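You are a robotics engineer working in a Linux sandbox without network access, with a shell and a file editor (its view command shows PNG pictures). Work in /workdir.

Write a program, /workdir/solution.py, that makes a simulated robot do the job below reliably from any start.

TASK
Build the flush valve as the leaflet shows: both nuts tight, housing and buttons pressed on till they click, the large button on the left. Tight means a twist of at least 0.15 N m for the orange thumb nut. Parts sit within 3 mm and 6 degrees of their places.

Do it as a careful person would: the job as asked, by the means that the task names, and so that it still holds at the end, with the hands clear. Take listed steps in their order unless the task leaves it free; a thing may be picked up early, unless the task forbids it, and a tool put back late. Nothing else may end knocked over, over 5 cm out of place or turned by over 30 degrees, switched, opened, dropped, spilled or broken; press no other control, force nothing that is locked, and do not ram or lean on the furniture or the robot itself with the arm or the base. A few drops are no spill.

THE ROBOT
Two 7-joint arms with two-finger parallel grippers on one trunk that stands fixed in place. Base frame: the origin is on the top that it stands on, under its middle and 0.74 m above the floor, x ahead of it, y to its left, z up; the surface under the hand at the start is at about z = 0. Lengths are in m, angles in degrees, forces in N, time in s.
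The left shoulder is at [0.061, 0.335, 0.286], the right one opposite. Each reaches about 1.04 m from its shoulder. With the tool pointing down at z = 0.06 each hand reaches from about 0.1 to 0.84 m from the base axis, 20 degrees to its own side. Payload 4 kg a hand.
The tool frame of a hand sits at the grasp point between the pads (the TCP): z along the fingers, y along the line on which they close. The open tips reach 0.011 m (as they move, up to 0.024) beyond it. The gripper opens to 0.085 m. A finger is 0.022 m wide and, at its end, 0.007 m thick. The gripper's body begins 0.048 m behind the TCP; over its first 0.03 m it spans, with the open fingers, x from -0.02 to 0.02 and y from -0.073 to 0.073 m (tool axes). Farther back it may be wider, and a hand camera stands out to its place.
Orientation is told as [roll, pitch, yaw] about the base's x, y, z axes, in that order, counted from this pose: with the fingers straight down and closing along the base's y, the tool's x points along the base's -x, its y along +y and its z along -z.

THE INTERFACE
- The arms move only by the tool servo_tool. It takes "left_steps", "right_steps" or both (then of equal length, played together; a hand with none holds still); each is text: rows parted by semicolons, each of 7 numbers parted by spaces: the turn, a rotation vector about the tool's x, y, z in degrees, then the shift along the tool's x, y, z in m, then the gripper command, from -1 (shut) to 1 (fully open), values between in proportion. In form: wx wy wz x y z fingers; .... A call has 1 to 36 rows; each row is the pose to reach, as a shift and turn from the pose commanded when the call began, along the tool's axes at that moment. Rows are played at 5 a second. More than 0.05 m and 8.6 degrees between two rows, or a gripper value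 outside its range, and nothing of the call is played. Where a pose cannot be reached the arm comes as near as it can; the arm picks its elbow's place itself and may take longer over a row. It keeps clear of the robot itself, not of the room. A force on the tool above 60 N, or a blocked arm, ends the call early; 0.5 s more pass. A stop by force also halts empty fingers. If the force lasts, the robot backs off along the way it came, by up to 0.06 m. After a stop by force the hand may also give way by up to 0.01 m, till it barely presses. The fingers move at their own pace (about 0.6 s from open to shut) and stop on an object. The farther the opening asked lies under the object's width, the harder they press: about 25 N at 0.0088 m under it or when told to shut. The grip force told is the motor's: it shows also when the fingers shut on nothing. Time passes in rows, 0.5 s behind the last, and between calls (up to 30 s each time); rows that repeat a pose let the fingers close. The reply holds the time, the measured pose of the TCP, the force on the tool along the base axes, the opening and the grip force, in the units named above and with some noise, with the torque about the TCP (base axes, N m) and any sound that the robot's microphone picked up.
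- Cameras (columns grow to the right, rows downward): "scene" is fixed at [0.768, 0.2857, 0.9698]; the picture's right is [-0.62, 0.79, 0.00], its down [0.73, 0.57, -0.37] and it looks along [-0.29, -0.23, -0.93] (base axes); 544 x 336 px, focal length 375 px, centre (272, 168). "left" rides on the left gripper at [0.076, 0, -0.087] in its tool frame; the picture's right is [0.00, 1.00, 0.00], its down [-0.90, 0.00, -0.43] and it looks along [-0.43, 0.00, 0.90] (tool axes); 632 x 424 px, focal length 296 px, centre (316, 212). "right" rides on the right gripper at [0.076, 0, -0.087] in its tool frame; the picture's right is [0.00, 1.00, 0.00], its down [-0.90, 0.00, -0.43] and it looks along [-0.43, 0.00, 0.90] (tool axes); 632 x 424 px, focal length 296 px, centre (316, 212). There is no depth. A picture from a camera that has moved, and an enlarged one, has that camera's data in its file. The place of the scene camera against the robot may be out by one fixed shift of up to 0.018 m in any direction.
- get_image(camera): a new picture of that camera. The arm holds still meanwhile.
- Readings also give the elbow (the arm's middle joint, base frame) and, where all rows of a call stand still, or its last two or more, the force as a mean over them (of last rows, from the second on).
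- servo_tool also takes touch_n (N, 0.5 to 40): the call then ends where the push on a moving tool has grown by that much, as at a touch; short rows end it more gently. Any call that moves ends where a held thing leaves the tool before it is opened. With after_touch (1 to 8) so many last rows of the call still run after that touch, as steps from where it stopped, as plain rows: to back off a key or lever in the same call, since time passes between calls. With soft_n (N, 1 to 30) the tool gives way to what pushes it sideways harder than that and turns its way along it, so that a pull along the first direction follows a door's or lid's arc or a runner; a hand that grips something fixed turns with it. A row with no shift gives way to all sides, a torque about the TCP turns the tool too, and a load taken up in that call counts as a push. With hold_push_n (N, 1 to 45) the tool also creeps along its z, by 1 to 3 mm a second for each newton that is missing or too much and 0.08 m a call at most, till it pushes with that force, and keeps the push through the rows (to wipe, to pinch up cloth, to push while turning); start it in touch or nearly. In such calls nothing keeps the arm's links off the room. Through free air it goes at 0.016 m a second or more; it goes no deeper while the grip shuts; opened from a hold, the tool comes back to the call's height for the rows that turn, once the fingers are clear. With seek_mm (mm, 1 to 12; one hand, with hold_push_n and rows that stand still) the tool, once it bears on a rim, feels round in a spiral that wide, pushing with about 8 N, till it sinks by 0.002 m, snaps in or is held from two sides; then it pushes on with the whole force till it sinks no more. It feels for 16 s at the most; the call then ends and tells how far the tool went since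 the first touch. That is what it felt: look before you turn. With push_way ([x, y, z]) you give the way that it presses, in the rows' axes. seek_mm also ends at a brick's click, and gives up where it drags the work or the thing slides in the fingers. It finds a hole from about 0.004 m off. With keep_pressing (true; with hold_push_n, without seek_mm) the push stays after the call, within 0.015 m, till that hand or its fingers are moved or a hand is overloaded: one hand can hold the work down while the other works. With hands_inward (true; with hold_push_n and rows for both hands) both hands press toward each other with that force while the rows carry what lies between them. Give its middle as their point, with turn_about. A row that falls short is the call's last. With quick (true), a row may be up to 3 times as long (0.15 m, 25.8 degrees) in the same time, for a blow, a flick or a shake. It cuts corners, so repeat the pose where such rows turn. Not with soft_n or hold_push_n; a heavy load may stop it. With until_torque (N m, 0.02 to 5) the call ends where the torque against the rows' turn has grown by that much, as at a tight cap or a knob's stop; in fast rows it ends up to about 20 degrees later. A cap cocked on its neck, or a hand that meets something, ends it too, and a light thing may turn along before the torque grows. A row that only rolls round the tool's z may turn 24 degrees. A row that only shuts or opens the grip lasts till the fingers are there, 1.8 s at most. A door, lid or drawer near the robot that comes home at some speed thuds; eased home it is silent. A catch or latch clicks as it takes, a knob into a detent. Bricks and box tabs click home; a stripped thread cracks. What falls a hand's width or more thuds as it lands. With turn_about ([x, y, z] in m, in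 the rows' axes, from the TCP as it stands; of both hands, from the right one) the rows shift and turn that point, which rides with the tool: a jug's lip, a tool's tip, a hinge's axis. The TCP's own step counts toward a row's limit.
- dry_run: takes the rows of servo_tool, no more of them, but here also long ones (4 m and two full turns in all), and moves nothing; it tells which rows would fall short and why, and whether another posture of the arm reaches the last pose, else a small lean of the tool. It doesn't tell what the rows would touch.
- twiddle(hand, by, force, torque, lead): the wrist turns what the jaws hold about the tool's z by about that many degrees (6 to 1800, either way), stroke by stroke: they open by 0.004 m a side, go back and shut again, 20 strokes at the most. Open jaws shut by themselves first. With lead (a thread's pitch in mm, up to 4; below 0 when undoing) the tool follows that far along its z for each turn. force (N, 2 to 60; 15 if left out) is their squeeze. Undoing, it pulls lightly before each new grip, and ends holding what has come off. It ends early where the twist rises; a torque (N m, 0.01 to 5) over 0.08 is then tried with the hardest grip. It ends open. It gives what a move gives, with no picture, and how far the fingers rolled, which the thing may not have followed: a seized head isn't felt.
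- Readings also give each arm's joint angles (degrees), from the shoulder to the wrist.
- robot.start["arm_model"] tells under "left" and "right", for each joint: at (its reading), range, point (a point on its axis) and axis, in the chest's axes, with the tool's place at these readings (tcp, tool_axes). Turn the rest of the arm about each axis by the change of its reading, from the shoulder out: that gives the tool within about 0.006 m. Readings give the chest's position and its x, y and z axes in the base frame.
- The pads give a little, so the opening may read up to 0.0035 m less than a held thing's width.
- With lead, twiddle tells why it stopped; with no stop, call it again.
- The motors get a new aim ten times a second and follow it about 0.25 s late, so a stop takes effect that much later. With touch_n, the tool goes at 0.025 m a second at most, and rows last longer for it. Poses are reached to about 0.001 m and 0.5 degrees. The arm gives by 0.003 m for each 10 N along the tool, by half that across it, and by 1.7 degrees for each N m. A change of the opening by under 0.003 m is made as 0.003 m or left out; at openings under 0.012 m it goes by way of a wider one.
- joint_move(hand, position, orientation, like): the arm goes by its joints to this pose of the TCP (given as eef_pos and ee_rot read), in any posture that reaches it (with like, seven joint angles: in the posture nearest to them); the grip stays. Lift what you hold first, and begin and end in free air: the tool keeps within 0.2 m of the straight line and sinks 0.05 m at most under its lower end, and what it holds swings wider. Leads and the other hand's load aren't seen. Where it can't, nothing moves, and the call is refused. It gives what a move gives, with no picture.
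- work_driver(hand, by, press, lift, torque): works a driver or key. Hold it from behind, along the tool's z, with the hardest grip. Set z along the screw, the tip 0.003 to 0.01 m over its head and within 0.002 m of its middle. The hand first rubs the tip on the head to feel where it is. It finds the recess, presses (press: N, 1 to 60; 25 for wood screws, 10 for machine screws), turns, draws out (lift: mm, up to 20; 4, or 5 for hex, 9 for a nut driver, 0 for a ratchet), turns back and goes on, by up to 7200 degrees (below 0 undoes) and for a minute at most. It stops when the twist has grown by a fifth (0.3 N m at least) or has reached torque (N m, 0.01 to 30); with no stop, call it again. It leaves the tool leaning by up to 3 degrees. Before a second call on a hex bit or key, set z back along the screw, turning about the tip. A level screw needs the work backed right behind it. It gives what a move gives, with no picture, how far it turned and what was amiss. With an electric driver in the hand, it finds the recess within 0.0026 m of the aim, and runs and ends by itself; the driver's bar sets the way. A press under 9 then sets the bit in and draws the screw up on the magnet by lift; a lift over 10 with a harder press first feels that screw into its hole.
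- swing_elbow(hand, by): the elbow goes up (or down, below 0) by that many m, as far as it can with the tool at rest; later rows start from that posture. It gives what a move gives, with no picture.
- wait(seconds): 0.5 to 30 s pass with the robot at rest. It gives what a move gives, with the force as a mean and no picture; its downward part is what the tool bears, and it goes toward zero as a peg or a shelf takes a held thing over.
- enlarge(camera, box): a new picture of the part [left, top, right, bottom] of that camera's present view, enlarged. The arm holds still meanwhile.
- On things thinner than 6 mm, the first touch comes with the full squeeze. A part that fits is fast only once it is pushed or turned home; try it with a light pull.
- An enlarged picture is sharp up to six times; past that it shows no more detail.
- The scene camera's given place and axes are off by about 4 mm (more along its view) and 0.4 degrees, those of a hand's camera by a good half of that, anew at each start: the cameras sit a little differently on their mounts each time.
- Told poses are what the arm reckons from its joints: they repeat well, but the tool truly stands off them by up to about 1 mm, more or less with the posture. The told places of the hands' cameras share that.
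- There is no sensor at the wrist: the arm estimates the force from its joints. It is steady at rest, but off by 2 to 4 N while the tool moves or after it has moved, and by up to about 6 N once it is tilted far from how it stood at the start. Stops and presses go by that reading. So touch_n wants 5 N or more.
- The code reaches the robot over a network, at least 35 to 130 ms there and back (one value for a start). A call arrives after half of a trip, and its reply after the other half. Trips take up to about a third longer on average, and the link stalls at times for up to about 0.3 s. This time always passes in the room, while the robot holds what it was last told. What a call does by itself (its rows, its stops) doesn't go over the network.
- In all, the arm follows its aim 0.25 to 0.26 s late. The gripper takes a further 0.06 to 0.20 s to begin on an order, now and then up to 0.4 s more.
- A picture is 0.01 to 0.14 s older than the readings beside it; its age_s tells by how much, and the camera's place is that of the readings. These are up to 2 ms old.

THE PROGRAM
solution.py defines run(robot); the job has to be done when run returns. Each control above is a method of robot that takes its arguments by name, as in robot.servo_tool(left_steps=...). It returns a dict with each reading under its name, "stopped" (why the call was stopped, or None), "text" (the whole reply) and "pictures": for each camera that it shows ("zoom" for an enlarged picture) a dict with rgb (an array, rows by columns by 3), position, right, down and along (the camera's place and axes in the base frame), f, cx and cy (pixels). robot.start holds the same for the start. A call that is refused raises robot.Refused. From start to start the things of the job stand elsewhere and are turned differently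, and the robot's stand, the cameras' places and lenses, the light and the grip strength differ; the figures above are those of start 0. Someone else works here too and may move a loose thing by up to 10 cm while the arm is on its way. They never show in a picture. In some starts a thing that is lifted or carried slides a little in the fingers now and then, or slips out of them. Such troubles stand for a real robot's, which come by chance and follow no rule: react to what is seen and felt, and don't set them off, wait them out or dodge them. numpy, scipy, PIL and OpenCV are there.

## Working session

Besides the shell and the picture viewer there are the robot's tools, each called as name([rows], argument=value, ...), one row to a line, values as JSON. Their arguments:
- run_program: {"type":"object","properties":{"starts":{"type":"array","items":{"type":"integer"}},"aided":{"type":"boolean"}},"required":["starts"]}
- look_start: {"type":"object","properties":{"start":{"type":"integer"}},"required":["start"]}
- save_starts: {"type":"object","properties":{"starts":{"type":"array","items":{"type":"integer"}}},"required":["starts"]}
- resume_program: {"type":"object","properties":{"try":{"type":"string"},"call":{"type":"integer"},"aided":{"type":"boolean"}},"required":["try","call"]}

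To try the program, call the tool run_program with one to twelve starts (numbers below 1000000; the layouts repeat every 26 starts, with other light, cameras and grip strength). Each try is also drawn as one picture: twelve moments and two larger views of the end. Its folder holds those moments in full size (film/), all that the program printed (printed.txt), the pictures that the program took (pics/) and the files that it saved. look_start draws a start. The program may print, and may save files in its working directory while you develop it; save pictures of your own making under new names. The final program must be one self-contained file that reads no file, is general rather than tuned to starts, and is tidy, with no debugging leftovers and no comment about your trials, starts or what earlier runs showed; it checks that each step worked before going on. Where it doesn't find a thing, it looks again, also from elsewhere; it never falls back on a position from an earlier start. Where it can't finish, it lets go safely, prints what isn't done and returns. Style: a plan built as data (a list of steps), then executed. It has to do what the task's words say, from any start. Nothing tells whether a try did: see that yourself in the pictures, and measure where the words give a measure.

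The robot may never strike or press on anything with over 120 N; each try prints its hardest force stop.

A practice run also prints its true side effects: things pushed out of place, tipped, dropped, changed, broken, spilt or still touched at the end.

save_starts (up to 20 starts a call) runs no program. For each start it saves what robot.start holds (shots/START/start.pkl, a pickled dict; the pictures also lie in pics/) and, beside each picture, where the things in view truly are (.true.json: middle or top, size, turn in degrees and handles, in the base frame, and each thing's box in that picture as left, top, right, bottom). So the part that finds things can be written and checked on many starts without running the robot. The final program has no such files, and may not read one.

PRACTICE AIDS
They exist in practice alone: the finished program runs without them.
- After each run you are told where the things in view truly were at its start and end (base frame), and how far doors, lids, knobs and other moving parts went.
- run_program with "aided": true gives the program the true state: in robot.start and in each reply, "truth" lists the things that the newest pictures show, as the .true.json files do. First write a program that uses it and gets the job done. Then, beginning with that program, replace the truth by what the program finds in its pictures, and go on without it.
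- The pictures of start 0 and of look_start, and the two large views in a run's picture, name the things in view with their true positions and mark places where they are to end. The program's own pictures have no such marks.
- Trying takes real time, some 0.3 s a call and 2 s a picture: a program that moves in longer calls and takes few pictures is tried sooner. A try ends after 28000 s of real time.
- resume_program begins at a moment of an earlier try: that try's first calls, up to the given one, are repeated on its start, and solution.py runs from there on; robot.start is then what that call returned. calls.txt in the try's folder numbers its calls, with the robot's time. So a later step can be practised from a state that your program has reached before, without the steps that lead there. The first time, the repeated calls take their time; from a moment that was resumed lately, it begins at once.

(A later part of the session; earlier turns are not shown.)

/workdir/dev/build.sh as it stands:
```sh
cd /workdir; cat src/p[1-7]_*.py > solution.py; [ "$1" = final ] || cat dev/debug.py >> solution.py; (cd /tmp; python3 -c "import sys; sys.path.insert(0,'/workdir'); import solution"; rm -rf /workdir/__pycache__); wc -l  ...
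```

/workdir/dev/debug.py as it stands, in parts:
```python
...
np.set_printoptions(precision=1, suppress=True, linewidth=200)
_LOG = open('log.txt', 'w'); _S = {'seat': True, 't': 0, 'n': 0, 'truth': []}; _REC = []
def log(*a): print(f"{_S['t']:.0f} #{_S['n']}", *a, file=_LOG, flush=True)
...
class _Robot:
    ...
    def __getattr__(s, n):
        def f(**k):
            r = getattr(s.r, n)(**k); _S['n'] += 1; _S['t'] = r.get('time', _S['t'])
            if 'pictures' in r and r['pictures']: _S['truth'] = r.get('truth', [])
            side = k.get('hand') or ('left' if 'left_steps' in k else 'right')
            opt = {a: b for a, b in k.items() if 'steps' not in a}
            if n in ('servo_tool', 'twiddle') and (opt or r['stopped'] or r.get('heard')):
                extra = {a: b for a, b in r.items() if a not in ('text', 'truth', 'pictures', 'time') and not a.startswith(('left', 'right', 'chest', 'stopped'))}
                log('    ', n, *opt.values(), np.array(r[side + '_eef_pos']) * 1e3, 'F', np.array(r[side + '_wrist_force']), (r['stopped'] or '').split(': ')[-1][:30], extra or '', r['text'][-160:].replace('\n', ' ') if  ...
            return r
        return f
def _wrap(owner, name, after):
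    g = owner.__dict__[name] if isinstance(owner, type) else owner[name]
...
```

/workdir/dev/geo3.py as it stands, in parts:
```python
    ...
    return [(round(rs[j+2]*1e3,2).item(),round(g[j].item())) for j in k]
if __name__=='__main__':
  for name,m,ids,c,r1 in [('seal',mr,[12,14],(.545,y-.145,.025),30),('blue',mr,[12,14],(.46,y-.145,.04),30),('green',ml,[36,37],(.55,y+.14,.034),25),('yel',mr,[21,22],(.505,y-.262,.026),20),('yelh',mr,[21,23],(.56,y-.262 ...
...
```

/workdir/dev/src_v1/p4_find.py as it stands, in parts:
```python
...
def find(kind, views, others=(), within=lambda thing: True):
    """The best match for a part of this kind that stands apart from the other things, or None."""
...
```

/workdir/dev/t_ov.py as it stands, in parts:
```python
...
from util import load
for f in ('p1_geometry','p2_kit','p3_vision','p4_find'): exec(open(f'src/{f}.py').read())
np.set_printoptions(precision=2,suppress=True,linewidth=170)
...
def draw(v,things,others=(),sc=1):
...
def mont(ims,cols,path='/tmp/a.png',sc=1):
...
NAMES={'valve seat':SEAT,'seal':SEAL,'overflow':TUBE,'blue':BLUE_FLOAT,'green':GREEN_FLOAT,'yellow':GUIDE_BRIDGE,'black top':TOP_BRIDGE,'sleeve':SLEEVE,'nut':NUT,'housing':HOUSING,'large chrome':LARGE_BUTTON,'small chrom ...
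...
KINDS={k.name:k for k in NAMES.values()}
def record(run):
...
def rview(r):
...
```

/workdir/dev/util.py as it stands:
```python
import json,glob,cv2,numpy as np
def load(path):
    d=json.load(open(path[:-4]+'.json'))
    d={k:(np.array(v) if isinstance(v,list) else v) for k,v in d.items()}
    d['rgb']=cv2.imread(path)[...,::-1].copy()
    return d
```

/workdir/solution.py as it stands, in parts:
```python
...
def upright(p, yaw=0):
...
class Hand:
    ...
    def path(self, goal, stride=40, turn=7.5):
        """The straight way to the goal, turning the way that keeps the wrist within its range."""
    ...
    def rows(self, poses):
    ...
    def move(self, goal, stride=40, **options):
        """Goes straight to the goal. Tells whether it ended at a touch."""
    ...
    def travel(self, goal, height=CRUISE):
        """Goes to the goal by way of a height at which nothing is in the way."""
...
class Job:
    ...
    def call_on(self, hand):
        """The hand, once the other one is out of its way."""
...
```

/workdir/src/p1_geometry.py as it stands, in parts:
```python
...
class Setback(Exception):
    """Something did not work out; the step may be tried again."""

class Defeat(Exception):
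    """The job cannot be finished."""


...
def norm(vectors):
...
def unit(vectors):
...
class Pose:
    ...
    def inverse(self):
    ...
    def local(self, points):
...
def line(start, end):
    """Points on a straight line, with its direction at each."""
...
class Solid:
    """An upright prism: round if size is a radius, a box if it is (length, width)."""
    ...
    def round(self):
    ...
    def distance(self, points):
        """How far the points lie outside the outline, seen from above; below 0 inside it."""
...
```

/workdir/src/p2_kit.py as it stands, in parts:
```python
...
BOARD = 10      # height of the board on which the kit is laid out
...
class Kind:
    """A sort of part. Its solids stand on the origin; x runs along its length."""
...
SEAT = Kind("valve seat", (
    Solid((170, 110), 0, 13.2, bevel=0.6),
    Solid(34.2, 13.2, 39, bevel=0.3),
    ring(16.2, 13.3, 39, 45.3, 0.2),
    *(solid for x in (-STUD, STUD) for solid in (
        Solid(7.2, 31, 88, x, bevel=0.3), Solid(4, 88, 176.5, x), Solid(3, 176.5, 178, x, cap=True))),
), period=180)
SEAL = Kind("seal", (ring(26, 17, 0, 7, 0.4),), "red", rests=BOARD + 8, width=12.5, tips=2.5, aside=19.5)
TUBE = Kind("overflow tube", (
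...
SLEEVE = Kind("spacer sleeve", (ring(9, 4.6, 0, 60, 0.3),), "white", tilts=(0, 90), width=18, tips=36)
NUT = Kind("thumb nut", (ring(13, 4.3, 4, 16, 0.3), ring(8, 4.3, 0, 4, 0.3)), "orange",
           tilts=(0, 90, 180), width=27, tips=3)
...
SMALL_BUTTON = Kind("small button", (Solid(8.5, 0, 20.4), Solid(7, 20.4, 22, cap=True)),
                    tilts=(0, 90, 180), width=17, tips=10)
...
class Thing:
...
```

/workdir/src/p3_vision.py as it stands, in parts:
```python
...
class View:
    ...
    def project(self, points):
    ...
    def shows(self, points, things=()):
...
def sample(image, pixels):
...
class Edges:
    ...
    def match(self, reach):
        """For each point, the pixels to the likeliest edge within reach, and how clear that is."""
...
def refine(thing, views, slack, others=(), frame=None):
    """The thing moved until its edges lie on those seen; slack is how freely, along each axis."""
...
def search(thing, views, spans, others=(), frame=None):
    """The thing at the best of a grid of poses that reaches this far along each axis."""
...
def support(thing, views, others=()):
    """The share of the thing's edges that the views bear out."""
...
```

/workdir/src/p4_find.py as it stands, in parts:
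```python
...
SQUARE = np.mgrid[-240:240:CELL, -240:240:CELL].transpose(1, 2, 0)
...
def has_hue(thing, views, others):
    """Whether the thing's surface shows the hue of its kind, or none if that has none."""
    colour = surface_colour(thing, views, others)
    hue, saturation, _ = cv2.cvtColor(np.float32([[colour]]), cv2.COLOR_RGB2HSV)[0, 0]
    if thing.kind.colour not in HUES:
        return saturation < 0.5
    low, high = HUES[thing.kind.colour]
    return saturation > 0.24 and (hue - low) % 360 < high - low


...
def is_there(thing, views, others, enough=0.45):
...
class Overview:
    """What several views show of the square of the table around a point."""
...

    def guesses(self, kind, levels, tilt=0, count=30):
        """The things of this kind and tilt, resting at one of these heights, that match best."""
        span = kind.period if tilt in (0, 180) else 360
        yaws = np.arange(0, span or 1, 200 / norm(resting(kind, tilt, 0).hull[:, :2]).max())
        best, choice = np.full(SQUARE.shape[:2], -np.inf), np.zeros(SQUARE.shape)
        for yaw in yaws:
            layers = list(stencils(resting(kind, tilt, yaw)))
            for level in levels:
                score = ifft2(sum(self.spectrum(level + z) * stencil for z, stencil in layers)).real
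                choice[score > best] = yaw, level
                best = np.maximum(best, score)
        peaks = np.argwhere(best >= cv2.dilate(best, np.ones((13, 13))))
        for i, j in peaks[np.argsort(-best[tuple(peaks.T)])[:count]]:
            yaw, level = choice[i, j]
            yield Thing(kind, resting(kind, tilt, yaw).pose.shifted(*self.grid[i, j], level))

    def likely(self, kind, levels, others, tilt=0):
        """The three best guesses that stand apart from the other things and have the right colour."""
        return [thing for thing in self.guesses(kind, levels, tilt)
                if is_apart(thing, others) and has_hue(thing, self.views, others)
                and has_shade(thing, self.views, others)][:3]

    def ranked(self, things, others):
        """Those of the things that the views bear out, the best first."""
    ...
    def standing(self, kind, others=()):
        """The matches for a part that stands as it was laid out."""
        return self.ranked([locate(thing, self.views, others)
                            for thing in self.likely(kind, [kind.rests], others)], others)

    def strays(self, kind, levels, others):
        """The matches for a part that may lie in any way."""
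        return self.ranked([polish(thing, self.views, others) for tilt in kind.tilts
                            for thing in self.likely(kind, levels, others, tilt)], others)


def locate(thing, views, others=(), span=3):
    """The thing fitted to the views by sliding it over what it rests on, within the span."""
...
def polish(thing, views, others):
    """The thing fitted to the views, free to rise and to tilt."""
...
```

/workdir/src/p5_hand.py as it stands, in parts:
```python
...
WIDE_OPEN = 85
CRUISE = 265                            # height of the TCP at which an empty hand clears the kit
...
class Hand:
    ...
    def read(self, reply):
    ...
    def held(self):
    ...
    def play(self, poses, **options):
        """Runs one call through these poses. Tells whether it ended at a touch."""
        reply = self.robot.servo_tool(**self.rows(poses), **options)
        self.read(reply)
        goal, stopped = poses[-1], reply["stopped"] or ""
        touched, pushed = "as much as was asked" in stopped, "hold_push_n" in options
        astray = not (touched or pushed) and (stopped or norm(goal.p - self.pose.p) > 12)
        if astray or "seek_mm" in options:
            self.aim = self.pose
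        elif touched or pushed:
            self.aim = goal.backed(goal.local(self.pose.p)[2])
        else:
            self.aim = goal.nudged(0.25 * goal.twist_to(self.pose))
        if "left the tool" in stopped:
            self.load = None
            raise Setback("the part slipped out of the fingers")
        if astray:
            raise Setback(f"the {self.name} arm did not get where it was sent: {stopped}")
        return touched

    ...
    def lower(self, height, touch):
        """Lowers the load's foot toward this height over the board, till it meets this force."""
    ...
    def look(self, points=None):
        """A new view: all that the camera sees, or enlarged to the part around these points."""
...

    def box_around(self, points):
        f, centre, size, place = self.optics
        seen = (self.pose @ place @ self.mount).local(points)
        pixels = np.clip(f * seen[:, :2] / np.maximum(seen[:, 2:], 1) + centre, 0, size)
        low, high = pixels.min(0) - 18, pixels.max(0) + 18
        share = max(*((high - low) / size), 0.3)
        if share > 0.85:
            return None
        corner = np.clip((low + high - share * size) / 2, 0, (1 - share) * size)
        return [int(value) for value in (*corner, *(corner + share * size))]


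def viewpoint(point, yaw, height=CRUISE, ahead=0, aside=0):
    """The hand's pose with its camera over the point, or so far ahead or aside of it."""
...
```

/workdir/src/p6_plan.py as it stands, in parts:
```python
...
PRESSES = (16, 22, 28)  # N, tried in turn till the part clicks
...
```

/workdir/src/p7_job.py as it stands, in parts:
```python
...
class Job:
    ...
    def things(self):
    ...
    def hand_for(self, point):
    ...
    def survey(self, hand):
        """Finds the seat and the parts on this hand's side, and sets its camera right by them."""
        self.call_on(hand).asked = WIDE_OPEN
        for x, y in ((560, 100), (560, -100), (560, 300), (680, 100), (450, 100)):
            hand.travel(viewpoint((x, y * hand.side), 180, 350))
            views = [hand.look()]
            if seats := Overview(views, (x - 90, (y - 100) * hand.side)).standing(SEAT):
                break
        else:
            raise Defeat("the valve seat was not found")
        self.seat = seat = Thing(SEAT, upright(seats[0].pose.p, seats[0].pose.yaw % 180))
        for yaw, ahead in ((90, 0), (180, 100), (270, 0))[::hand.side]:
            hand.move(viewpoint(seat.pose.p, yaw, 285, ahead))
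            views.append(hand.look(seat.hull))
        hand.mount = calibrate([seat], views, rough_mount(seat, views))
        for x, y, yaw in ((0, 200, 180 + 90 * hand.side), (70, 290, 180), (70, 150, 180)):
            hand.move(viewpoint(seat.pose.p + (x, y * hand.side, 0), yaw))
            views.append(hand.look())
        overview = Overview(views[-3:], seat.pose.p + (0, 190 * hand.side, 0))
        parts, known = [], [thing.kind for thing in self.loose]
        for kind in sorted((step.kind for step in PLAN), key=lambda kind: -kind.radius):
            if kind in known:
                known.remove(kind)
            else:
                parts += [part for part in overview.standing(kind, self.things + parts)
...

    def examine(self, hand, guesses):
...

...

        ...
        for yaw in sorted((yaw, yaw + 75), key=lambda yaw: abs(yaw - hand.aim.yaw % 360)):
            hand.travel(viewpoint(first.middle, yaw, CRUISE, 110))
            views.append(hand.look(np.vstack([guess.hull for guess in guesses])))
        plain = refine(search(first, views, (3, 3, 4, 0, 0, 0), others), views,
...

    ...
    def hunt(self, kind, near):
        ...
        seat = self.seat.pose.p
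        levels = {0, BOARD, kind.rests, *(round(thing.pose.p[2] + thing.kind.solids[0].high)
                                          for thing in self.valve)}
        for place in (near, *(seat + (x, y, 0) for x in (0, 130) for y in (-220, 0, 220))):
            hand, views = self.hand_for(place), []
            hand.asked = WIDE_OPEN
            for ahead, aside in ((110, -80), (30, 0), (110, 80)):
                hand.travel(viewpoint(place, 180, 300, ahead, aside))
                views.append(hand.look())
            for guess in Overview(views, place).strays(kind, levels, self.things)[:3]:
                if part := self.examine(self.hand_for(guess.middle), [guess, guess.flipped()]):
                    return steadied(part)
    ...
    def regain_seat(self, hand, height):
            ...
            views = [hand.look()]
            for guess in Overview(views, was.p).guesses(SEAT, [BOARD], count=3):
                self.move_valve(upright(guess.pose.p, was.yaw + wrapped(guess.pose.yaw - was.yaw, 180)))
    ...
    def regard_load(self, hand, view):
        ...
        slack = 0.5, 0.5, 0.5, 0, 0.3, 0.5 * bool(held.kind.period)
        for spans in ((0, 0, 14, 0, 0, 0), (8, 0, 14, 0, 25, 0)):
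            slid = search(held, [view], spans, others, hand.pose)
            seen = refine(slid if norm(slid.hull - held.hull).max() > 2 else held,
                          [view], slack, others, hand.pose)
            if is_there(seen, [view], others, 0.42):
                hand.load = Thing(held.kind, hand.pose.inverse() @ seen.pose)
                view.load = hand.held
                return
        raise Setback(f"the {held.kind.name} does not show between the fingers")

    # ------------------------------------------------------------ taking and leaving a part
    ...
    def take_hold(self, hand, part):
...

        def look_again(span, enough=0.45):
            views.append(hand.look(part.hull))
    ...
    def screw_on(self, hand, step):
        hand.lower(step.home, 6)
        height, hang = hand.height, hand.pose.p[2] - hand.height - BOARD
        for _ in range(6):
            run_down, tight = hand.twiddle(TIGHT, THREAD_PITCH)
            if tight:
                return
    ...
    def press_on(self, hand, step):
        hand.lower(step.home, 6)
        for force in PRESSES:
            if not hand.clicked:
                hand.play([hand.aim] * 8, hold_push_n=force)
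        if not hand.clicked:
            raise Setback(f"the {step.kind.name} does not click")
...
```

View /tmp/a.png

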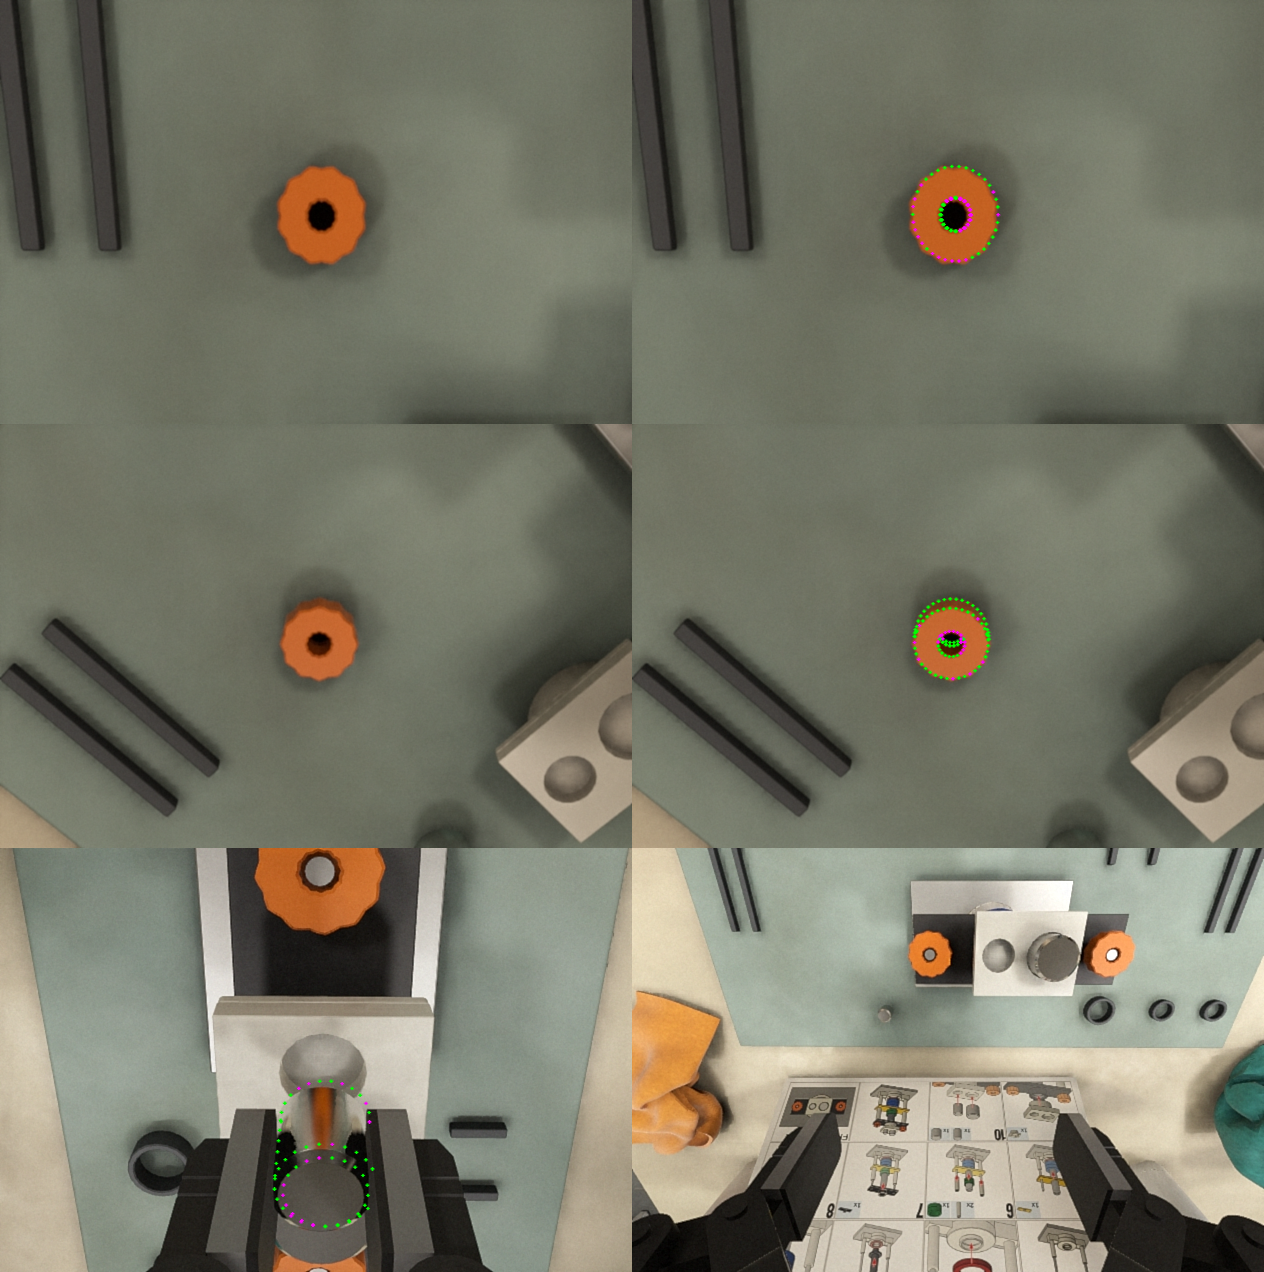

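```bash
cd /workdir; cat > /tmp/v.py <<'EOF'
exec(open('dev/t_ov.py').read())
for run in ('025_start57','025_start58','025_start61'):
    R=record(run)
    import re
    for l in open(f'runs/{run}/log.txt'):
        m=re.match(r'\d+ #(\d+)     see thumb nut \w+ ([\d.]+) at \[ *([\d.]+) +([-\d.]+) +([\d.]+) *\] tilt 0.0',l)
        if not m or int(m[1]) not in R or int(m[1])<100: continue
        v=rview(R[int(m[1])]); c=np.array([float(m[3]),float(m[4]),26.])
        a=np.radians(np.arange(0,360,2)); d=np.column_stack([np.cos(a),np.sin(a),0*a])
        out=[]
        for rs in (np.arange(10,16,.05),np.arange(2.5,6,.05)):
            P=c+d[:,None]*rs[None,:,None]; T=sample(v.tones,v.project(P)); g=norm(T[:,4:]-T[:,:-4]); r=rs[2:-2][g.argmax(1)]
            ok=v.shows(c+d*13)&(d@unit(v.pose.p-c)<0.2)
            A=np.column_stack([np.ones(len(a)),d[:,:2],np.cos(12*a),np.sin(12*a)])[ok]; k=np.linalg.lstsq(A,r[ok],rcond=None)[0]
            out.append(f'r {k[0]:.2f} off {k[1:3]} amp {norm(k[3:]):.2f}')
        print(run[-2:],m[1],m[2],*out)
EOF
python3 /tmp/v.py; sed -n 1,3p runs/025_start58/calls.txt; python3 - <<'EOF'
import pickle,numpy as np
R=pickle.load(open('/workdir/runs/025_start58/rec.pkl','rb'))
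for r in R[-3:]: print(r['n'],r['hand'],np.round(r['pose'][0]),np.degrees(np.arctan2(-r['pose'][1][0,1],r['pose'][1][1,1])))
for run in ('025_start60','025_start61'):
    R=pickle.load(open(f'/workdir/runs/{run}/rec.pkl','rb'))
    import re
    for l in open(f'/workdir/runs/{run}/log.txt'):
        if 'did not get' in l and ('! hunt' in l or '! exam' in l or 'take_hold' in l):
            n=int(l.split()[1][1:]); r=[r for r in R if r['n']<=n][-1]; print(run,l.strip()[:40],r['n'],r['hand'],np.round(r['pose'][0]),np.degrees(np.arctan2(-r['pose'][1][0,1],r['pose'][1][1,1])).round())
EOF
```

```text
57 254 0.45 r 13.01 off [-0.69  0.21] amp 0.30 r 3.74 off [-0.71  0.2 ] amp 0.01
57 257 0.74 r 12.81 off [0.39 0.12] amp 0.39 r 4.25 off [ 0.64 -0.03] amp 0.14
57 260 0.78 r 12.62 off [0.23 0.12] amp 0.38 r 4.51 off [ 0.84 -0.07] amp 0.09
57 285 0.44 r 13.02 off [-0.38  0.55] amp 0.32 r 3.75 off [-0.38  0.53] amp 0.01
58 268 0.63 r 12.99 off [ 0.11 -0.53] amp 0.34 r 3.86 off [ 0.08 -0.58] amp 0.03
58 271 0.69 r 12.81 off [0.14 0.2 ] amp 0.38 r 4.47 off [ 0.5  -0.09] amp 0.10
58 274 0.79 r 12.59 off [0.14 0.44] amp 0.37 r 4.45 off [0.66 0.11] amp 0.05
58 300 0.68 r 13.02 off [ 0.43 -0.44] amp 0.32 r 3.83 off [ 0.4  -0.45] amp 0.02
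58 303 0.74 r 12.92 off [0.2  0.01] amp 0.36 r 4.09 off [ 0.12 -0.02] amp 0.10
58 306 0.73 r 12.68 off [ 0.24 -0.03] amp 0.35 r 4.08 off [ 0.34 -0.05] amp 0.05
61 255 0.61 r 13.00 off [ 0.17 -0.53] amp 0.34 r 3.85 off [ 0.17 -0.51] amp 0.03
61 258 0.75 r 12.90 off [-0.02  0.08] amp 0.37 r 4.32 off [0.15 0.25] amp 0.14
61 261 0.76 r 12.55 off [-0.08  0.14] amp 0.40 r 4.38 off [0.45 0.38] amp 0.05
61 264 0.83 r 13.46 off [ 0.14 -0.48] amp 0.21 r 4.54 off [0.65 0.76] amp 0.22
61 287 0.54 r 13.01 off [ 0.48 -0.59] amp 0.30 r 3.81 off [ 0.46 -0.55] amp 0.01
61 290 0.72 r 12.98 off [ 0.18 -0.15] amp 0.36 r 4.10 off [ 0.06 -0.13] amp 0.11
61 293 0.80 r 12.59 off [-0.08  0.08] amp 0.38 r 4.10 off [ 0.25 -0.01] amp 0.09
1 5.0 s servo_tool
2 6.1 s servo_tool
3 11.1 s servo_tool
642 right [ 400. -349.  264.] 134.7
644 right [ 400. -284.  265.] 134.8
646 right [ 406. -243.  265.] -149.8998254669862
025_start60 1070 #497   ! hunt Setback('the right ar 496 right [ 557. -483.  264.] 135.0
025_start60 1376 #669   ! hunt Setback('the right ar 668 right [ 558. -480.  265.] 135.0
025_start60 1528 #751   ! examine Setback('the right 750 right [ 151. -285.  265.] 152.0
025_start60 1528 #751   ! hunt Setback('the right ar 750 right [ 151. -285.  265.] 152.0
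025_start60 1767 #887   ! hunt Setback('the right ar 886 right [ 520. -470.  265.] 135.0
025_start61 1077 #499   ! examine Setback('the right 497 left [176.  14. 300.] 180.0
025_start61 1077 #499   ! hunt Setback('the right ar 497 left [176.  14. 300.] 180.0
```

```bash
cd /workdir; sed -i 's/ring(13, 4.3, 4, 16, 0.3), ring(8, 4.3, 0, 4, 0.3)/ring(12.95, 3.95, 4, 16, 0.1), ring(8, 3.95, 0, 4, 0.1)/' src/p2_kit.py
cat > dev/x_reach.py <<'EOF'

def run(robot):
    job = Job(robot); h = job.right; job.call_on(h); out = open('reach.txt', 'w')
    print({k: [j['range'] for j in v] if isinstance(v, list) else type(v) for k, v in robot.start['arm_model'].items()}, file=out)
    print(str(robot.start['arm_model']['right'])[:1500], file=out)
    h.travel(upright((500, -200, 265), 180))
    for z in (40, 150, 235, 265, 300, 350):
        for y in (-450, -250, -50, 100):
            row = []
            for x in range(520, 801, 40):
                g = upright((x, y, z), 180)
                t = robot.dry_run(**h.rows(h.path(g, 100, 40)))['text']
                row.append('ok' if 'every row' in t else t[t.find('short by') + 9:][:22].replace(' m and ', '/').split(' deg')[0])
            print(z, y, row, file=out, flush=True)
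    for g in ((624, -175, 300), (624, -335, 300), (660, -255, 265), (700, -100, 265)):
        try: h.move(upright(g, 180))
        except Setback as e: print(e, file=out)
        r = robot.wait(seconds=0.5)
        print(g, h.pose.p, h.pose.tilt, r['right_joint angles'], file=out, flush=True)
        h.move(upright((500, -200, 265), 180))
EOF
sh dev/build.sh final; cat dev/x_reach.py >> solution.py
```

```text
1342 solution.py
```

run_program(starts=[58], aided=true)

```text
start 58: the program ran to its end; ended at 56 s after 208 calls; force stops 0; side effects: none; picture: runs/026_start58/film.png
truly, at the start (base frame, m): red valve seal middle [0.545, -0.18, 0.022], turned 90.0 degrees; grey overflow tube middle [0.375, -0.18, 0.085], turned 90.0 degrees; large blue float middle [0.46, -0.18, 0.025], turned 90.0 degrees; small green float middle [0.55, 0.105, 0.022], turned 90.0 degrees; yellow guide bridge middle [0.505, -0.297, 0.022], turned 180.0 degrees; black top bridge middle [0.505, 0.24, 0.03], turned 180.0 degrees; white spacer sleeve middle [0.375, -0.26, 0.04], turned 90.0 degrees; white spacer sleeve middle [0.375, -0.325, 0.04], turned 90.0 degrees; orange thumb nut middle [0.475, 0.1, 0.018], turned 90.0 degrees; orange thumb nut middle [0.475, 0.162, 0.018], turned 90.0 degrees; white button housing middle [0.38, 0.115, 0.024], turned 90.0 degrees; large chrome button middle [0.375, 0.193, 0.021], turned 90.0 degrees; small chrome button middle [0.375, 0.251, 0.021], turned 90.0 degrees; valve seat middle [0.46, -0.035, 0.099], turned 90.0 degrees; valve leaflet middle [0.174, 0.035, 0.133], turned 90.0 degrees; flush valve kit board middle [0.46, -0.035, 0.012], turned 90.0 degrees
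truly, at the end (base frame, m): red valve seal middle [0.545, -0.18, 0.022], turned 90.0 degrees; grey overflow tube middle [0.375, -0.18, 0.085], turned 90.0 degrees; large blue float middle [0.46, -0.18, 0.025], turned 90.0 degrees; small green float middle [0.55, 0.105, 0.022], turned 90.0 degrees; yellow guide bridge middle [0.505, -0.297, 0.022], turned 180.0 degrees; black top bridge middle [0.505, 0.24, 0.03], turned 180.0 degrees; white spacer sleeve middle [0.375, -0.26, 0.04], turned 90.0 degrees; white spacer sleeve middle [0.375, -0.325, 0.04], turned 90.0 degrees; orange thumb nut middle [0.475, 0.1, 0.018], turned 90.0 degrees; orange thumb nut middle [0.475, 0.162, 0.018], turned 90.0 degrees; white button housing middle [0.38, 0.115, 0.024], turned 90.0 degrees; large chrome button middle [0.375, 0.193, 0.021], turned 90.0 degrees; small chrome button middle [0.375, 0.251, 0.021], turned 90.0 degrees; valve seat middle [0.46, -0.035, 0.099], turned 90.0 degrees; flush valve kit board middle [0.46, -0.035, 0.012], turned 90.0 degrees; orange towel middle [0.258, 0.419, 0.023], its own corners [[0.282, 0.464, 0.003], [0.149, 0.535, 0.011], [0.145, 0.469, 0.025], [0.395, 0.408, 0.003]], 26% lying open
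```

```bash
cd /workdir; cat runs/026_start58/reach.txt | cut -c1-1500
```

```text
{'left': <class 'dict'>, 'right': <class 'dict'>}
{'at': [-30.05, 21.4, -72.12, 85.04, 20.33, 88.15, 138.46], 'range': [[-175.0, 175.0], [-126.0, 126.0], [-175.0, 175.0], [2.0, 145.0], [-175.0, 175.0], [-117.0, 117.0], [-175.0, 175.0]], 'point': [[0.06, -0.33, -0.1283], [0.0573, -0.3347, 0.0], [0.1206, -0.3786, 0.1959], [0.1831, -0.4125, 0.394], [0.3352, -0.27, 0.3897], [0.4144, -0.1997, 0.3864], [0.4144, -0.1994, 0.219]], 'axis': [[0.0, 0.0, 1.0], [0.5008, 0.8656, 0.0], [-0.3158, 0.1827, -0.9311], [-0.6132, 0.7095, 0.3472], [-0.7486, -0.6623, 0.0311], [-0.6626, 0.749, 0.0], [-0.0009, -0.0007, 1.0]], 'slides': [False, False, False, False, False, False, False], 'tcp': [0.4146, -0.1993, 0.0769], 'tool_axes': [[-1.0, 0.0007, -0.0009], [0.0007, 1.0, 0.0007], [0.0009, 0.0007, -1.0]]}
40 -450 ['ok', 'ok', 'ok', 'ok', 'ok', 'ok', 'ok', '0.022/0.0']
40 -250 ['ok', 'ok', 'ok', 'ok', 'ok', 'ok', 'ok', '0.013/0.0']
40 -50 ['ok', 'ok', 'ok', 'ok', 'ok', 'ok', '0.025/0.0', '0.073/0.0']
40 100 ['ok', 'ok', 'ok', 'ok', '0.028/0.0', '0.073/0.0', '0.024/0.0', '0.059/0.0']
150 -450 ['ok', 'ok', 'ok', 'ok', 'ok', 'ok', 'ok', '0.043/0.0']
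150 -250 ['ok', 'ok', 'ok', 'ok', 'ok', 'ok', 'ok', '0.035/0.0']
150 -50 ['ok', 'ok', 'ok', 'ok', 'ok', 'ok', '0.045/0.0', '0.088/0.0']
150 100 ['ok', 'ok', 'ok', '0.008/0.0', '0.048/0.0', '0.087/0.0', '0.043/0.0', '0.075/0.0']
235 -450 ['ok', 'ok', 'ok', 'ok', 'ok', 'ok', '0.026/0.0', '0.074/0.0']
235 -250 ['ok', 'ok', 'ok', 'ok', 'ok', 'ok', '0.016/0.0', '0.06/0.0']
235 -50 ['ok', 'ok', 'ok', 'ok', 'ok', '0.029/0.0', '0.068/0.0', '0.022/0.0']
235 100 ['ok', 'ok', 'ok', '0.039/0.0', '0.075/0.0', '0.017/0.0', '0.045/0.0', '0.009/0.0']
265 -450 ['ok', 'ok', 'ok', 'ok', 'ok', 'ok', '0.04/0.0', '0.086/0.0']
265 -250 ['ok', 'ok', 'ok', 'ok', 'ok', 'ok', '0.029/0.0', '0.07/0.0']
265 -50 ['ok', 'ok', 'ok', 'ok', 'ok', '0.041/0.0', '0.077/0.0', '0.031/0.0']
265 100 ['ok', 'ok', '0.015/0.0', '0.051/0.0', '0.086/0.0', '0.027/0.0', '0.054/0.0', '0.017/0.0']
300 -450 ['ok', 'ok', 'ok', 'ok', 'ok', '0.012/0.0', '0.058/0.0', '0.003/0.0']
300 -250 ['ok', 'ok', 'ok', 'ok', 'ok', 'ok', '0.044/0.0', '0.007/0.0']
300 -50 ['ok', 'ok', 'ok', 'ok', '0.02/0.0', '0.055/0.0', '0.015/0.0', '0.041/0.0']
300 100 ['ok', 'ok', '0.034/0.0', '0.067/0.0', '0.011/0.0', '0.038/0.0', '0.064/0.0', '0.026/0.0']
350 -450 ['ok', 'ok', 'ok', 'ok', 'ok', '0.043/0.0', '0.082/0.0', '0.025/0.0']
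350 -250 ['ok', 'ok', 'ok', 'ok', 'ok', '0.031/0.0', '0.067/0.0', '0.025/0.0']
350 -50 ['ok', 'ok', 'ok', '0.011/0.0', '0.042/0.0', '0.076/0.0', '0.032/0.0', '0.057/0.0']
350 100 ['ok', '0.029/0.0', '0.059/0.0', '0.006/0.0', '0.031/0.0', '0.055/0.0', '0.019/0.0', '0.04/0.0']
(624, -175, 300) [ 623.2 -174.3  299.4] 0.19999999999981224 [7.4, 41.3, -19.7, 49.5, 12.9, 90.9, -22.0]
(624, -335, 300) [ 624.4 -334.1  300.4] 0.1414213203376504 [-9.2, 37.8, -19.1, 55.8, 11.6, 87.9, -6.6]
(660, -255, 265) [ 659.9 -255.   263.6] 0.3605546206311145 [-0.4, 45.2, -19.3, 48.6, 13.5, 88.0, -14.0]
(700, -100, 265) [698.4 -99.8 263.7] 0.6324543760817333 [17.7, 66.2, -56.5, 6.4, 54.3, 109.5, -23.4]
```

```bash
cd /workdir; python3 - <<'EOF'
def sub(f,*pairs):
    s=open(f'src/{f}.py').read()
    for a,b in pairs:
        assert a in s,(f,a)
        s=s.replace(a,b)
    open(f'src/{f}.py','w').write(s)
sub('p2_kit',('''SEAL = Kind(''','''BENCH = Kind("free table and board", (Solid((440, 900), -1, 0, x=60), Solid((280, 660), 0, BOARD)))
SEAL = Kind('''))
sub('p4_find',
('''    """Whether the thing's surface shows the hue of its kind, or none if that has none."""''','''    """Whether the thing's surface shows the hue of its kind; chrome may mirror any."""'''),
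("        return saturation < 0.5\n","        return saturation < 0.5 or not thing.kind.colour\n"),
('''    def guesses(self, kind, levels, tilt=0, count=30):
        """The things of this kind and tilt, resting at one of these heights, that match best."""''','''    def tops(self, things):
        """For each height at which one of the things has a level top, where that lies."""
        points, tops = np.pad(self.grid.reshape(-1, 2), ((0, 0), (0, 1))), {}
        for thing in things:
            for solid in thing.kind.solids[:2]:
                over = solid.distance(thing.pose.local(points)).reshape(SQUARE.shape[:2]) < 0
                level = round(thing.pose.p[2] + solid.high)
                tops[level] = tops.get(level, False) | over
        return {level: over for level, over in tops.items() if over.any()}

    def guesses(self, kind, tops, tilt=0, count=30):
        """The things of this kind and tilt, resting on one of these tops, that match best."""'''),
("        best, choice = np.full(SQUARE.shape[:2], -np.inf), np.zeros(SQUARE.shape)","        best, choice = np.zeros(SQUARE.shape[:2]), np.zeros(SQUARE.shape)"),
('''            for level in levels:
                score = ifft2(''','''            for level, over in tops.items():
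                score = over * ifft2('''),
("        peaks = np.argwhere(best >= cv2.dilate(best, np.ones((13, 13))))","        peaks = np.argwhere((best >= cv2.dilate(best, np.ones((13, 13)))) & (best > 0))"),
('''    def likely(self, kind, levels, others, tilt=0):
        """The three best guesses that stand apart from the other things and have the right colour."""
        return [thing for thing in self.guesses(kind, levels, tilt)''','''    def likely(self, kind, tops, others, tilt=0):
        """The few best guesses that stand apart from the other things and have the right colour."""
        return [thing for thing in self.guesses(kind, tops, tilt)'''),
("self.views, others)][:3]","self.views, others)][:4]"),
("self.likely(kind, [kind.rests], others)]","self.likely(kind, {kind.rests: True}, others)]"),
('''    def strays(self, kind, levels, others):
        """The matches for a part that may lie in any way."""
''','''    def strays(self, kind, bench, others):
        """The matches for a part that may lie in any way, on the bench or on the other things."""
        tops = self.tops([bench, *others])
        tops[kind.rests] = tops.get(BOARD, False)
'''),
("self.likely(kind, levels, others, tilt)]","self.likely(kind, tops, others, tilt)]"),
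)
sub('p1_geometry',('''class Defeat(''','''class ShortFall(Setback):
    """An arm did not get where it was sent."""


class Defeat('''))
sub('p5_hand',
('''            raise Setback(f"the {self.name} arm did not get where it was sent: {stopped}")''','''            raise (Setback if stopped else ShortFall)(
                f"the {self.name} arm did not get where it was sent: {stopped or 'it fell short'}")'''),
('''    def box_around(''','''    def look_from(self, stand, points=None):
        """A view from this pose, or from as near it as the arm comes."""
        with suppress(ShortFall):
            self.travel(stand)
        return self.look(points)

    def box_around('''))
sub('p7_job',
('''            hand.travel(viewpoint((x, y * hand.side), 180, 350))
            views = [hand.look()]''','''            views = [hand.look_from(viewpoint((x, y * hand.side), 180, 350))]'''),
('''            hand.move(viewpoint(seat.pose.p, yaw, 285, ahead))
            views.append(hand.look(seat.hull))''','''            views.append(hand.look_from(viewpoint(seat.pose.p, yaw, 285, ahead), seat.hull))'''),
('''            hand.move(viewpoint(seat.pose.p + (x, y * hand.side, 0), yaw))
            views.append(hand.look())''','''            views.append(hand.look_from(viewpoint(seat.pose.p + (x, y * hand.side, 0), yaw)))'''),
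('''            hand.travel(viewpoint(first.middle, yaw, CRUISE, 110))
            views.append(hand.look(np.vstack([guess.hull for guess in guesses])))''','''            views.append(hand.look_from(viewpoint(first.middle, yaw, CRUISE, 110),
                                        np.vstack([guess.hull for guess in guesses])))'''),
('''        levels = {0, BOARD, kind.rests, *(round(thing.pose.p[2] + thing.kind.solids[0].high)
                                          for thing in self.valve)}
        for place in (near, *(seat + (x, y, 0) for x in (0, 130) for y in (-220, 0, 220))):
            hand, views = self.hand_for(place), []
            hand.asked = WIDE_OPEN
            for ahead, aside in ((110, -80), (30, 0), (110, 80)):
                hand.travel(viewpoint(place, 180, 300, ahead, aside))
                views.append(hand.look())
            for guess in Overview(views, place).strays(kind, levels, self.things)[:3]:
''','''        bench = Thing(BENCH, upright((*seat[:2], 0)))
        for place in (near, *(seat + (x, y, 0) for x in (-50, 100) for y in (-220, 0, 220))):
            hand = self.hand_for(place)
            hand.asked = WIDE_OPEN
            views = [hand.look_from(viewpoint(place, 180, 300, ahead, aside))
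                     for ahead, aside in ((110, -80), (30, 0), (110, 80))]
            for guess in Overview(views, place).strays(kind, bench, self.things)[:2]:
'''),
("guesses(SEAT, [BOARD], count=3)","guesses(SEAT, {BOARD: True}, count=3)"),
('''        for spans in ((0, 0, 14, 0, 0, 0), (8, 0, 14, 0, 25, 0)):
            slid = search(held, [view], spans, others, hand.pose)
            seen = refine(slid if norm(slid.hull - held.hull).max() > 2 else held,
                          [view], slack, others, hand.pose)
            if is_there(seen, [view], others, 0.42):
                hand.load = Thing(held.kind, hand.pose.inverse() @ seen.pose)
                view.load = hand.held
                return
        raise Setback(f"the {held.kind.name} does not show between the fingers")
''','''        sunk = search(held, [view], (0, 0, 14, 0, 0, 0), others, hand.pose)
        askew = search(held, [view], (8, 0, 14, 0, 25, 0), others, hand.pose)
        fits = [refine(guess, [view], slack, others, hand.pose)
                for guess in (sunk if norm(sunk.middle - held.middle) > 2 else held, askew)]
        scores = [support(fit, [view], others) - doubt for fit, doubt in zip(fits, (0, 0.2))]
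        if max(scores) < 0.33:
            raise Setback(f"the {held.kind.name} does not show between the fingers")
        view.load = fits[np.argmax(scores)]
        hand.load = Thing(held.kind, hand.pose.inverse() @ view.load.pose)
'''),
("def look_again(span, enough=0.45):","def look_again(span, enough=0.4):"),
('''        hand.lower(step.home, 6)
        for force in PRESSES:
            if not hand.clicked:
                hand.play([hand.aim] * 8, hold_push_n=force)
''','''        for force in PRESSES:
            if not hand.clicked:
                hand.play([hand.aim] * 2, hold_push_n=force, seek_mm=2)
'''),
)
s=open('dev/debug.py').read()
s=s.replace("            return r\n        return f\n","""            if n in ('servo_tool', 'twiddle'): print(_S['n'], side, k.get(side + '_steps', '').split(';')[-1], np.array(r[side + '_eef_pos']) * 1e3, np.array(r[side + '_ee_rot']), 'F', np.array(r[side + '_wrist_force']), f"w {r[side + '_grip_width'] * 1e3:.1f}", r['stopped'] or '', r.get('heard') or '', file=_ALL, flush=True)
            return r
        return f
""").replace("_LOG = open('log.txt', 'w');","_LOG = open('log.txt', 'w'); _ALL = open('all.txt', 'w');")
open('dev/debug.py','w').write(s)
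EOF
sh dev/build.sh
cat > dev/t_hunt.py <<'EOF'
exec(open('dev/t_ov.py').read())
def hunt(run,n,kind,place=None):
    R=record(run); ns=sorted(R); i=ns.index(n); V=[rview(R[k]) for k in ns[i-2:i+1]]; T=V[0].things
    place=V[1].pose.p-(30,0,0); t0=time.time()
    S=Overview(V,place).strays(kind,Thing(BENCH,upright((*T[0].pose.p[:2],0))),T)
    print(run,n,kind.name,f'{time.time()-t0:.1f}s true',[(u['centre'],u['tilt']) for u in R[n]['truth'] if any(k is kind and a in u['name'] for a,k in NAMES.items())])
    for s in S[:5]: print('    ',s.middle,f'{s.pose.tilt:.0f} {support(s,V,T):.2f}')
    return V,S
if __name__=='__main__':
    for a in sys.argv[1:]:
        r,n,k=a.split(','); hunt(r,int(n),KINDS[k])
EOF
python3 dev/t_hunt.py "025_start58,419,small button" "025_start61,407,small button" "025_start57,291,thumb nut" "025_start60,409,small button" "025_start58,438,small button"
```

```text
1427 solution.py
025_start58 419 small button 9.9s true [([0.372, 0.089, 0.021], 0)]
     [463.44 -39.11 238.17] 169 0.67
     [466.28 -39.84 239.65] 11 0.45
     [372.14  88.49  19.43] 175 0.40
     [371.69  88.13  20.69] 3 0.36
     [464.91 -78.88 211.01] 27 0.35
025_start61 407 small button 9.8s true [([0.369, 0.189, 0.021], 0)]
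     [461.64  62.   238.19] 170 0.64
     [464.26  61.61 241.48] 9 0.48
     [368.89 188.87  20.5 ] 3 0.47
     [369.05 189.1   20.09] 175 0.41
     [460.22  14.41 192.5 ] 95 0.38
025_start57 291 thumb nut 9.5s true [([0.46, 0.021, 0.182], 0), ([0.475, 0.162, 0.018], 0)]
     [480.05  23.8  187.23] 83 0.63
     [474.72 162.58  19.79] 4 0.62
     [474.79 162.39  21.16] 178 0.47
025_start60 409 small button 7.5s true [([0.462, -0.02, 0.207], 62)]
     [ 379.72 -260.4    19.79] 157 0.40
     [ 382.13 -177.1    25.59] 154 0.40
     [ 376.21 -261.22   16.42] 107 0.34
     [ 379.06 -255.11   20.91] 26 0.33
     [ 374.74 -185.49   15.43] 110 0.32
025_start58 438 small button 8.5s true [([0.372, 0.089, 0.021], 0)]
     [473.59 -35.8  209.18] 175 0.57
     [ 373.76 -326.29    5.61] 22 0.53
     [ 373.69 -260.      5.14] 19 0.51
     [ 374.92 -256.96    6.3 ] 158 0.50
     [ 376.98 -324.85   14.57] 113 0.47
```

```bash
cd /workdir; python3 - <<'EOF'
s=open('src/p4_find.py').read()
s=s.replace("self.ranked([polish(thing, self.views, others) for tilt","self.ranked([locate(thing, self.views, others) for tilt")
open('src/p4_find.py','w').write(s)
EOF
python3 dev/t_hunt.py "025_start58,419,small button" "025_start61,407,small button" "025_start57,291,thumb nut" "025_start60,409,small button" "025_start58,438,small button"
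cat > /tmp/v.py <<'EOF'
exec(open('dev/t_hunt.py').read().split("if __name__")[0])
V,S=hunt('025_start58',419,SMALL_BUTTON)
ims=[]
for v in V:
    c=v.project(np.array([372,89,21.])).astype(int); im=draw(v,S[:3],v.things,6); raw=cv2.resize(v.raw[...,::-1],None,fx=6,fy=6,interpolation=cv2.INTER_CUBIC)
    sl=np.s_[(c[1]-25)*6:(c[1]+25)*6,(c[0]-25)*6:(c[0]+25)*6]; ims+=[raw[sl],im[sl]]
mont(ims,6,sc=.8)
EOF
python3 /tmp/v.py
```

```text
025_start58 419 small button 8.7s true [([0.372, 0.089, 0.021], 0)]
     [464.28 -41.11 226.  ] 180 0.38
     [371.85  88.09  21.  ] 0 0.38
     [504.04 -44.71  31.5 ] 90 0.37
     [466.38 -44.1  226.  ] 0 0.34
025_start61 407 small button 8.5s true [([0.369, 0.189, 0.021], 0)]
     [369.02 188.88  21.  ] 0 0.46
     [369.01 188.64  21.  ] 180 0.40
     [462.49  60.31 228.  ] 180 0.38
     [460.58  57.53 225.5 ] 90 0.35
025_start57 291 thumb nut 7.0s true [([0.46, 0.021, 0.182], 0), ([0.475, 0.162, 0.018], 0)]
     [474.75 162.3   18.  ] 0 0.61
     [474.64 162.36  17.9 ] 180 0.47
025_start60 409 small button 5.8s true [([0.462, -0.02, 0.207], 62)]
     [ 377.1  -177.39   18.5 ] 90 0.38
     [ 381.55 -250.71   21.  ] 180 0.32
025_start58 438 small button 9.3s true [([0.372, 0.089, 0.021], 0)]
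     [474.3  -38.07 213.  ] 0 0.44
     [ 374.83 -261.33    8.5 ] 90 0.43
     [470.12 -54.42 223.5 ] 90 0.38
     [ 375.96 -256.36   11.  ] 180 0.35
     [ 378.32 -325.3    18.5 ] 90 0.33
025_start58 419 small button 8.0s true [([0.372, 0.089, 0.021], 0)]
     [464.28 -41.11 226.  ] 180 0.38
     [371.85  88.09  21.  ] 0 0.38
     [504.04 -44.71  31.5 ] 90 0.37
     [466.38 -44.1  226.  ] 0 0.34
```

View /tmp/a.png

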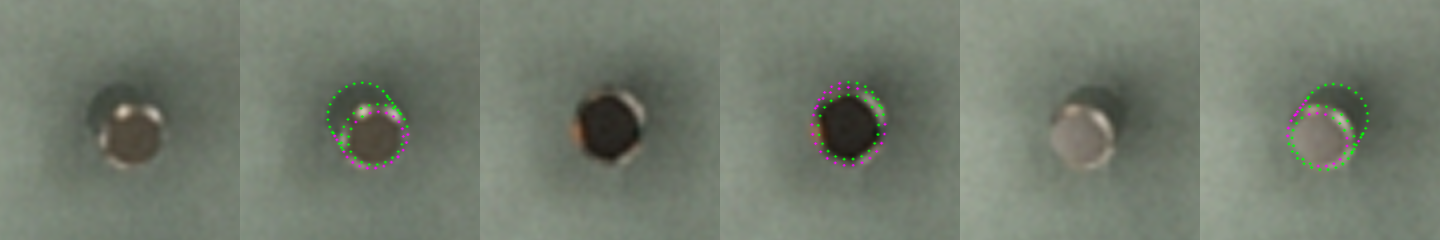

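```bash
cd /workdir; cat > /tmp/v.py <<'EOF'
exec(open('dev/t_ov.py').read())
R=record('025_start58'); ims=[]
g=np.mgrid[300:620:.5,-380:330:.5].transpose(1,2,0)
for n,z in ((436,18),(417,18)):
    v=rview(R[min(R,key=lambda k:abs(k-n))]); P=np.dstack([g,np.full(g.shape[:2],z)])
    im=sample(np.ascontiguousarray(v.raw[...,::-1]),v.project(P)).copy()
    for x in range(300,620,50): cv2.line(im,(0,(x-300)*2),(20,(x-300)*2),(0,0,255)); cv2.putText(im,str(x),(22,(x-300)*2+4),0,.4,(0,0,255))
    for t in ((505,-297),(545,-180),(375,-180),(375,-260),(375,-325),(505,240)): cv2.drawMarker(im,((t[1]+380)*2,(t[0]-300)*2),(0,0,255),0,10)
    ims.append(im)
mont(ims,1)
EOF
python3 /tmp/v.py
```

```text
(no output)
```

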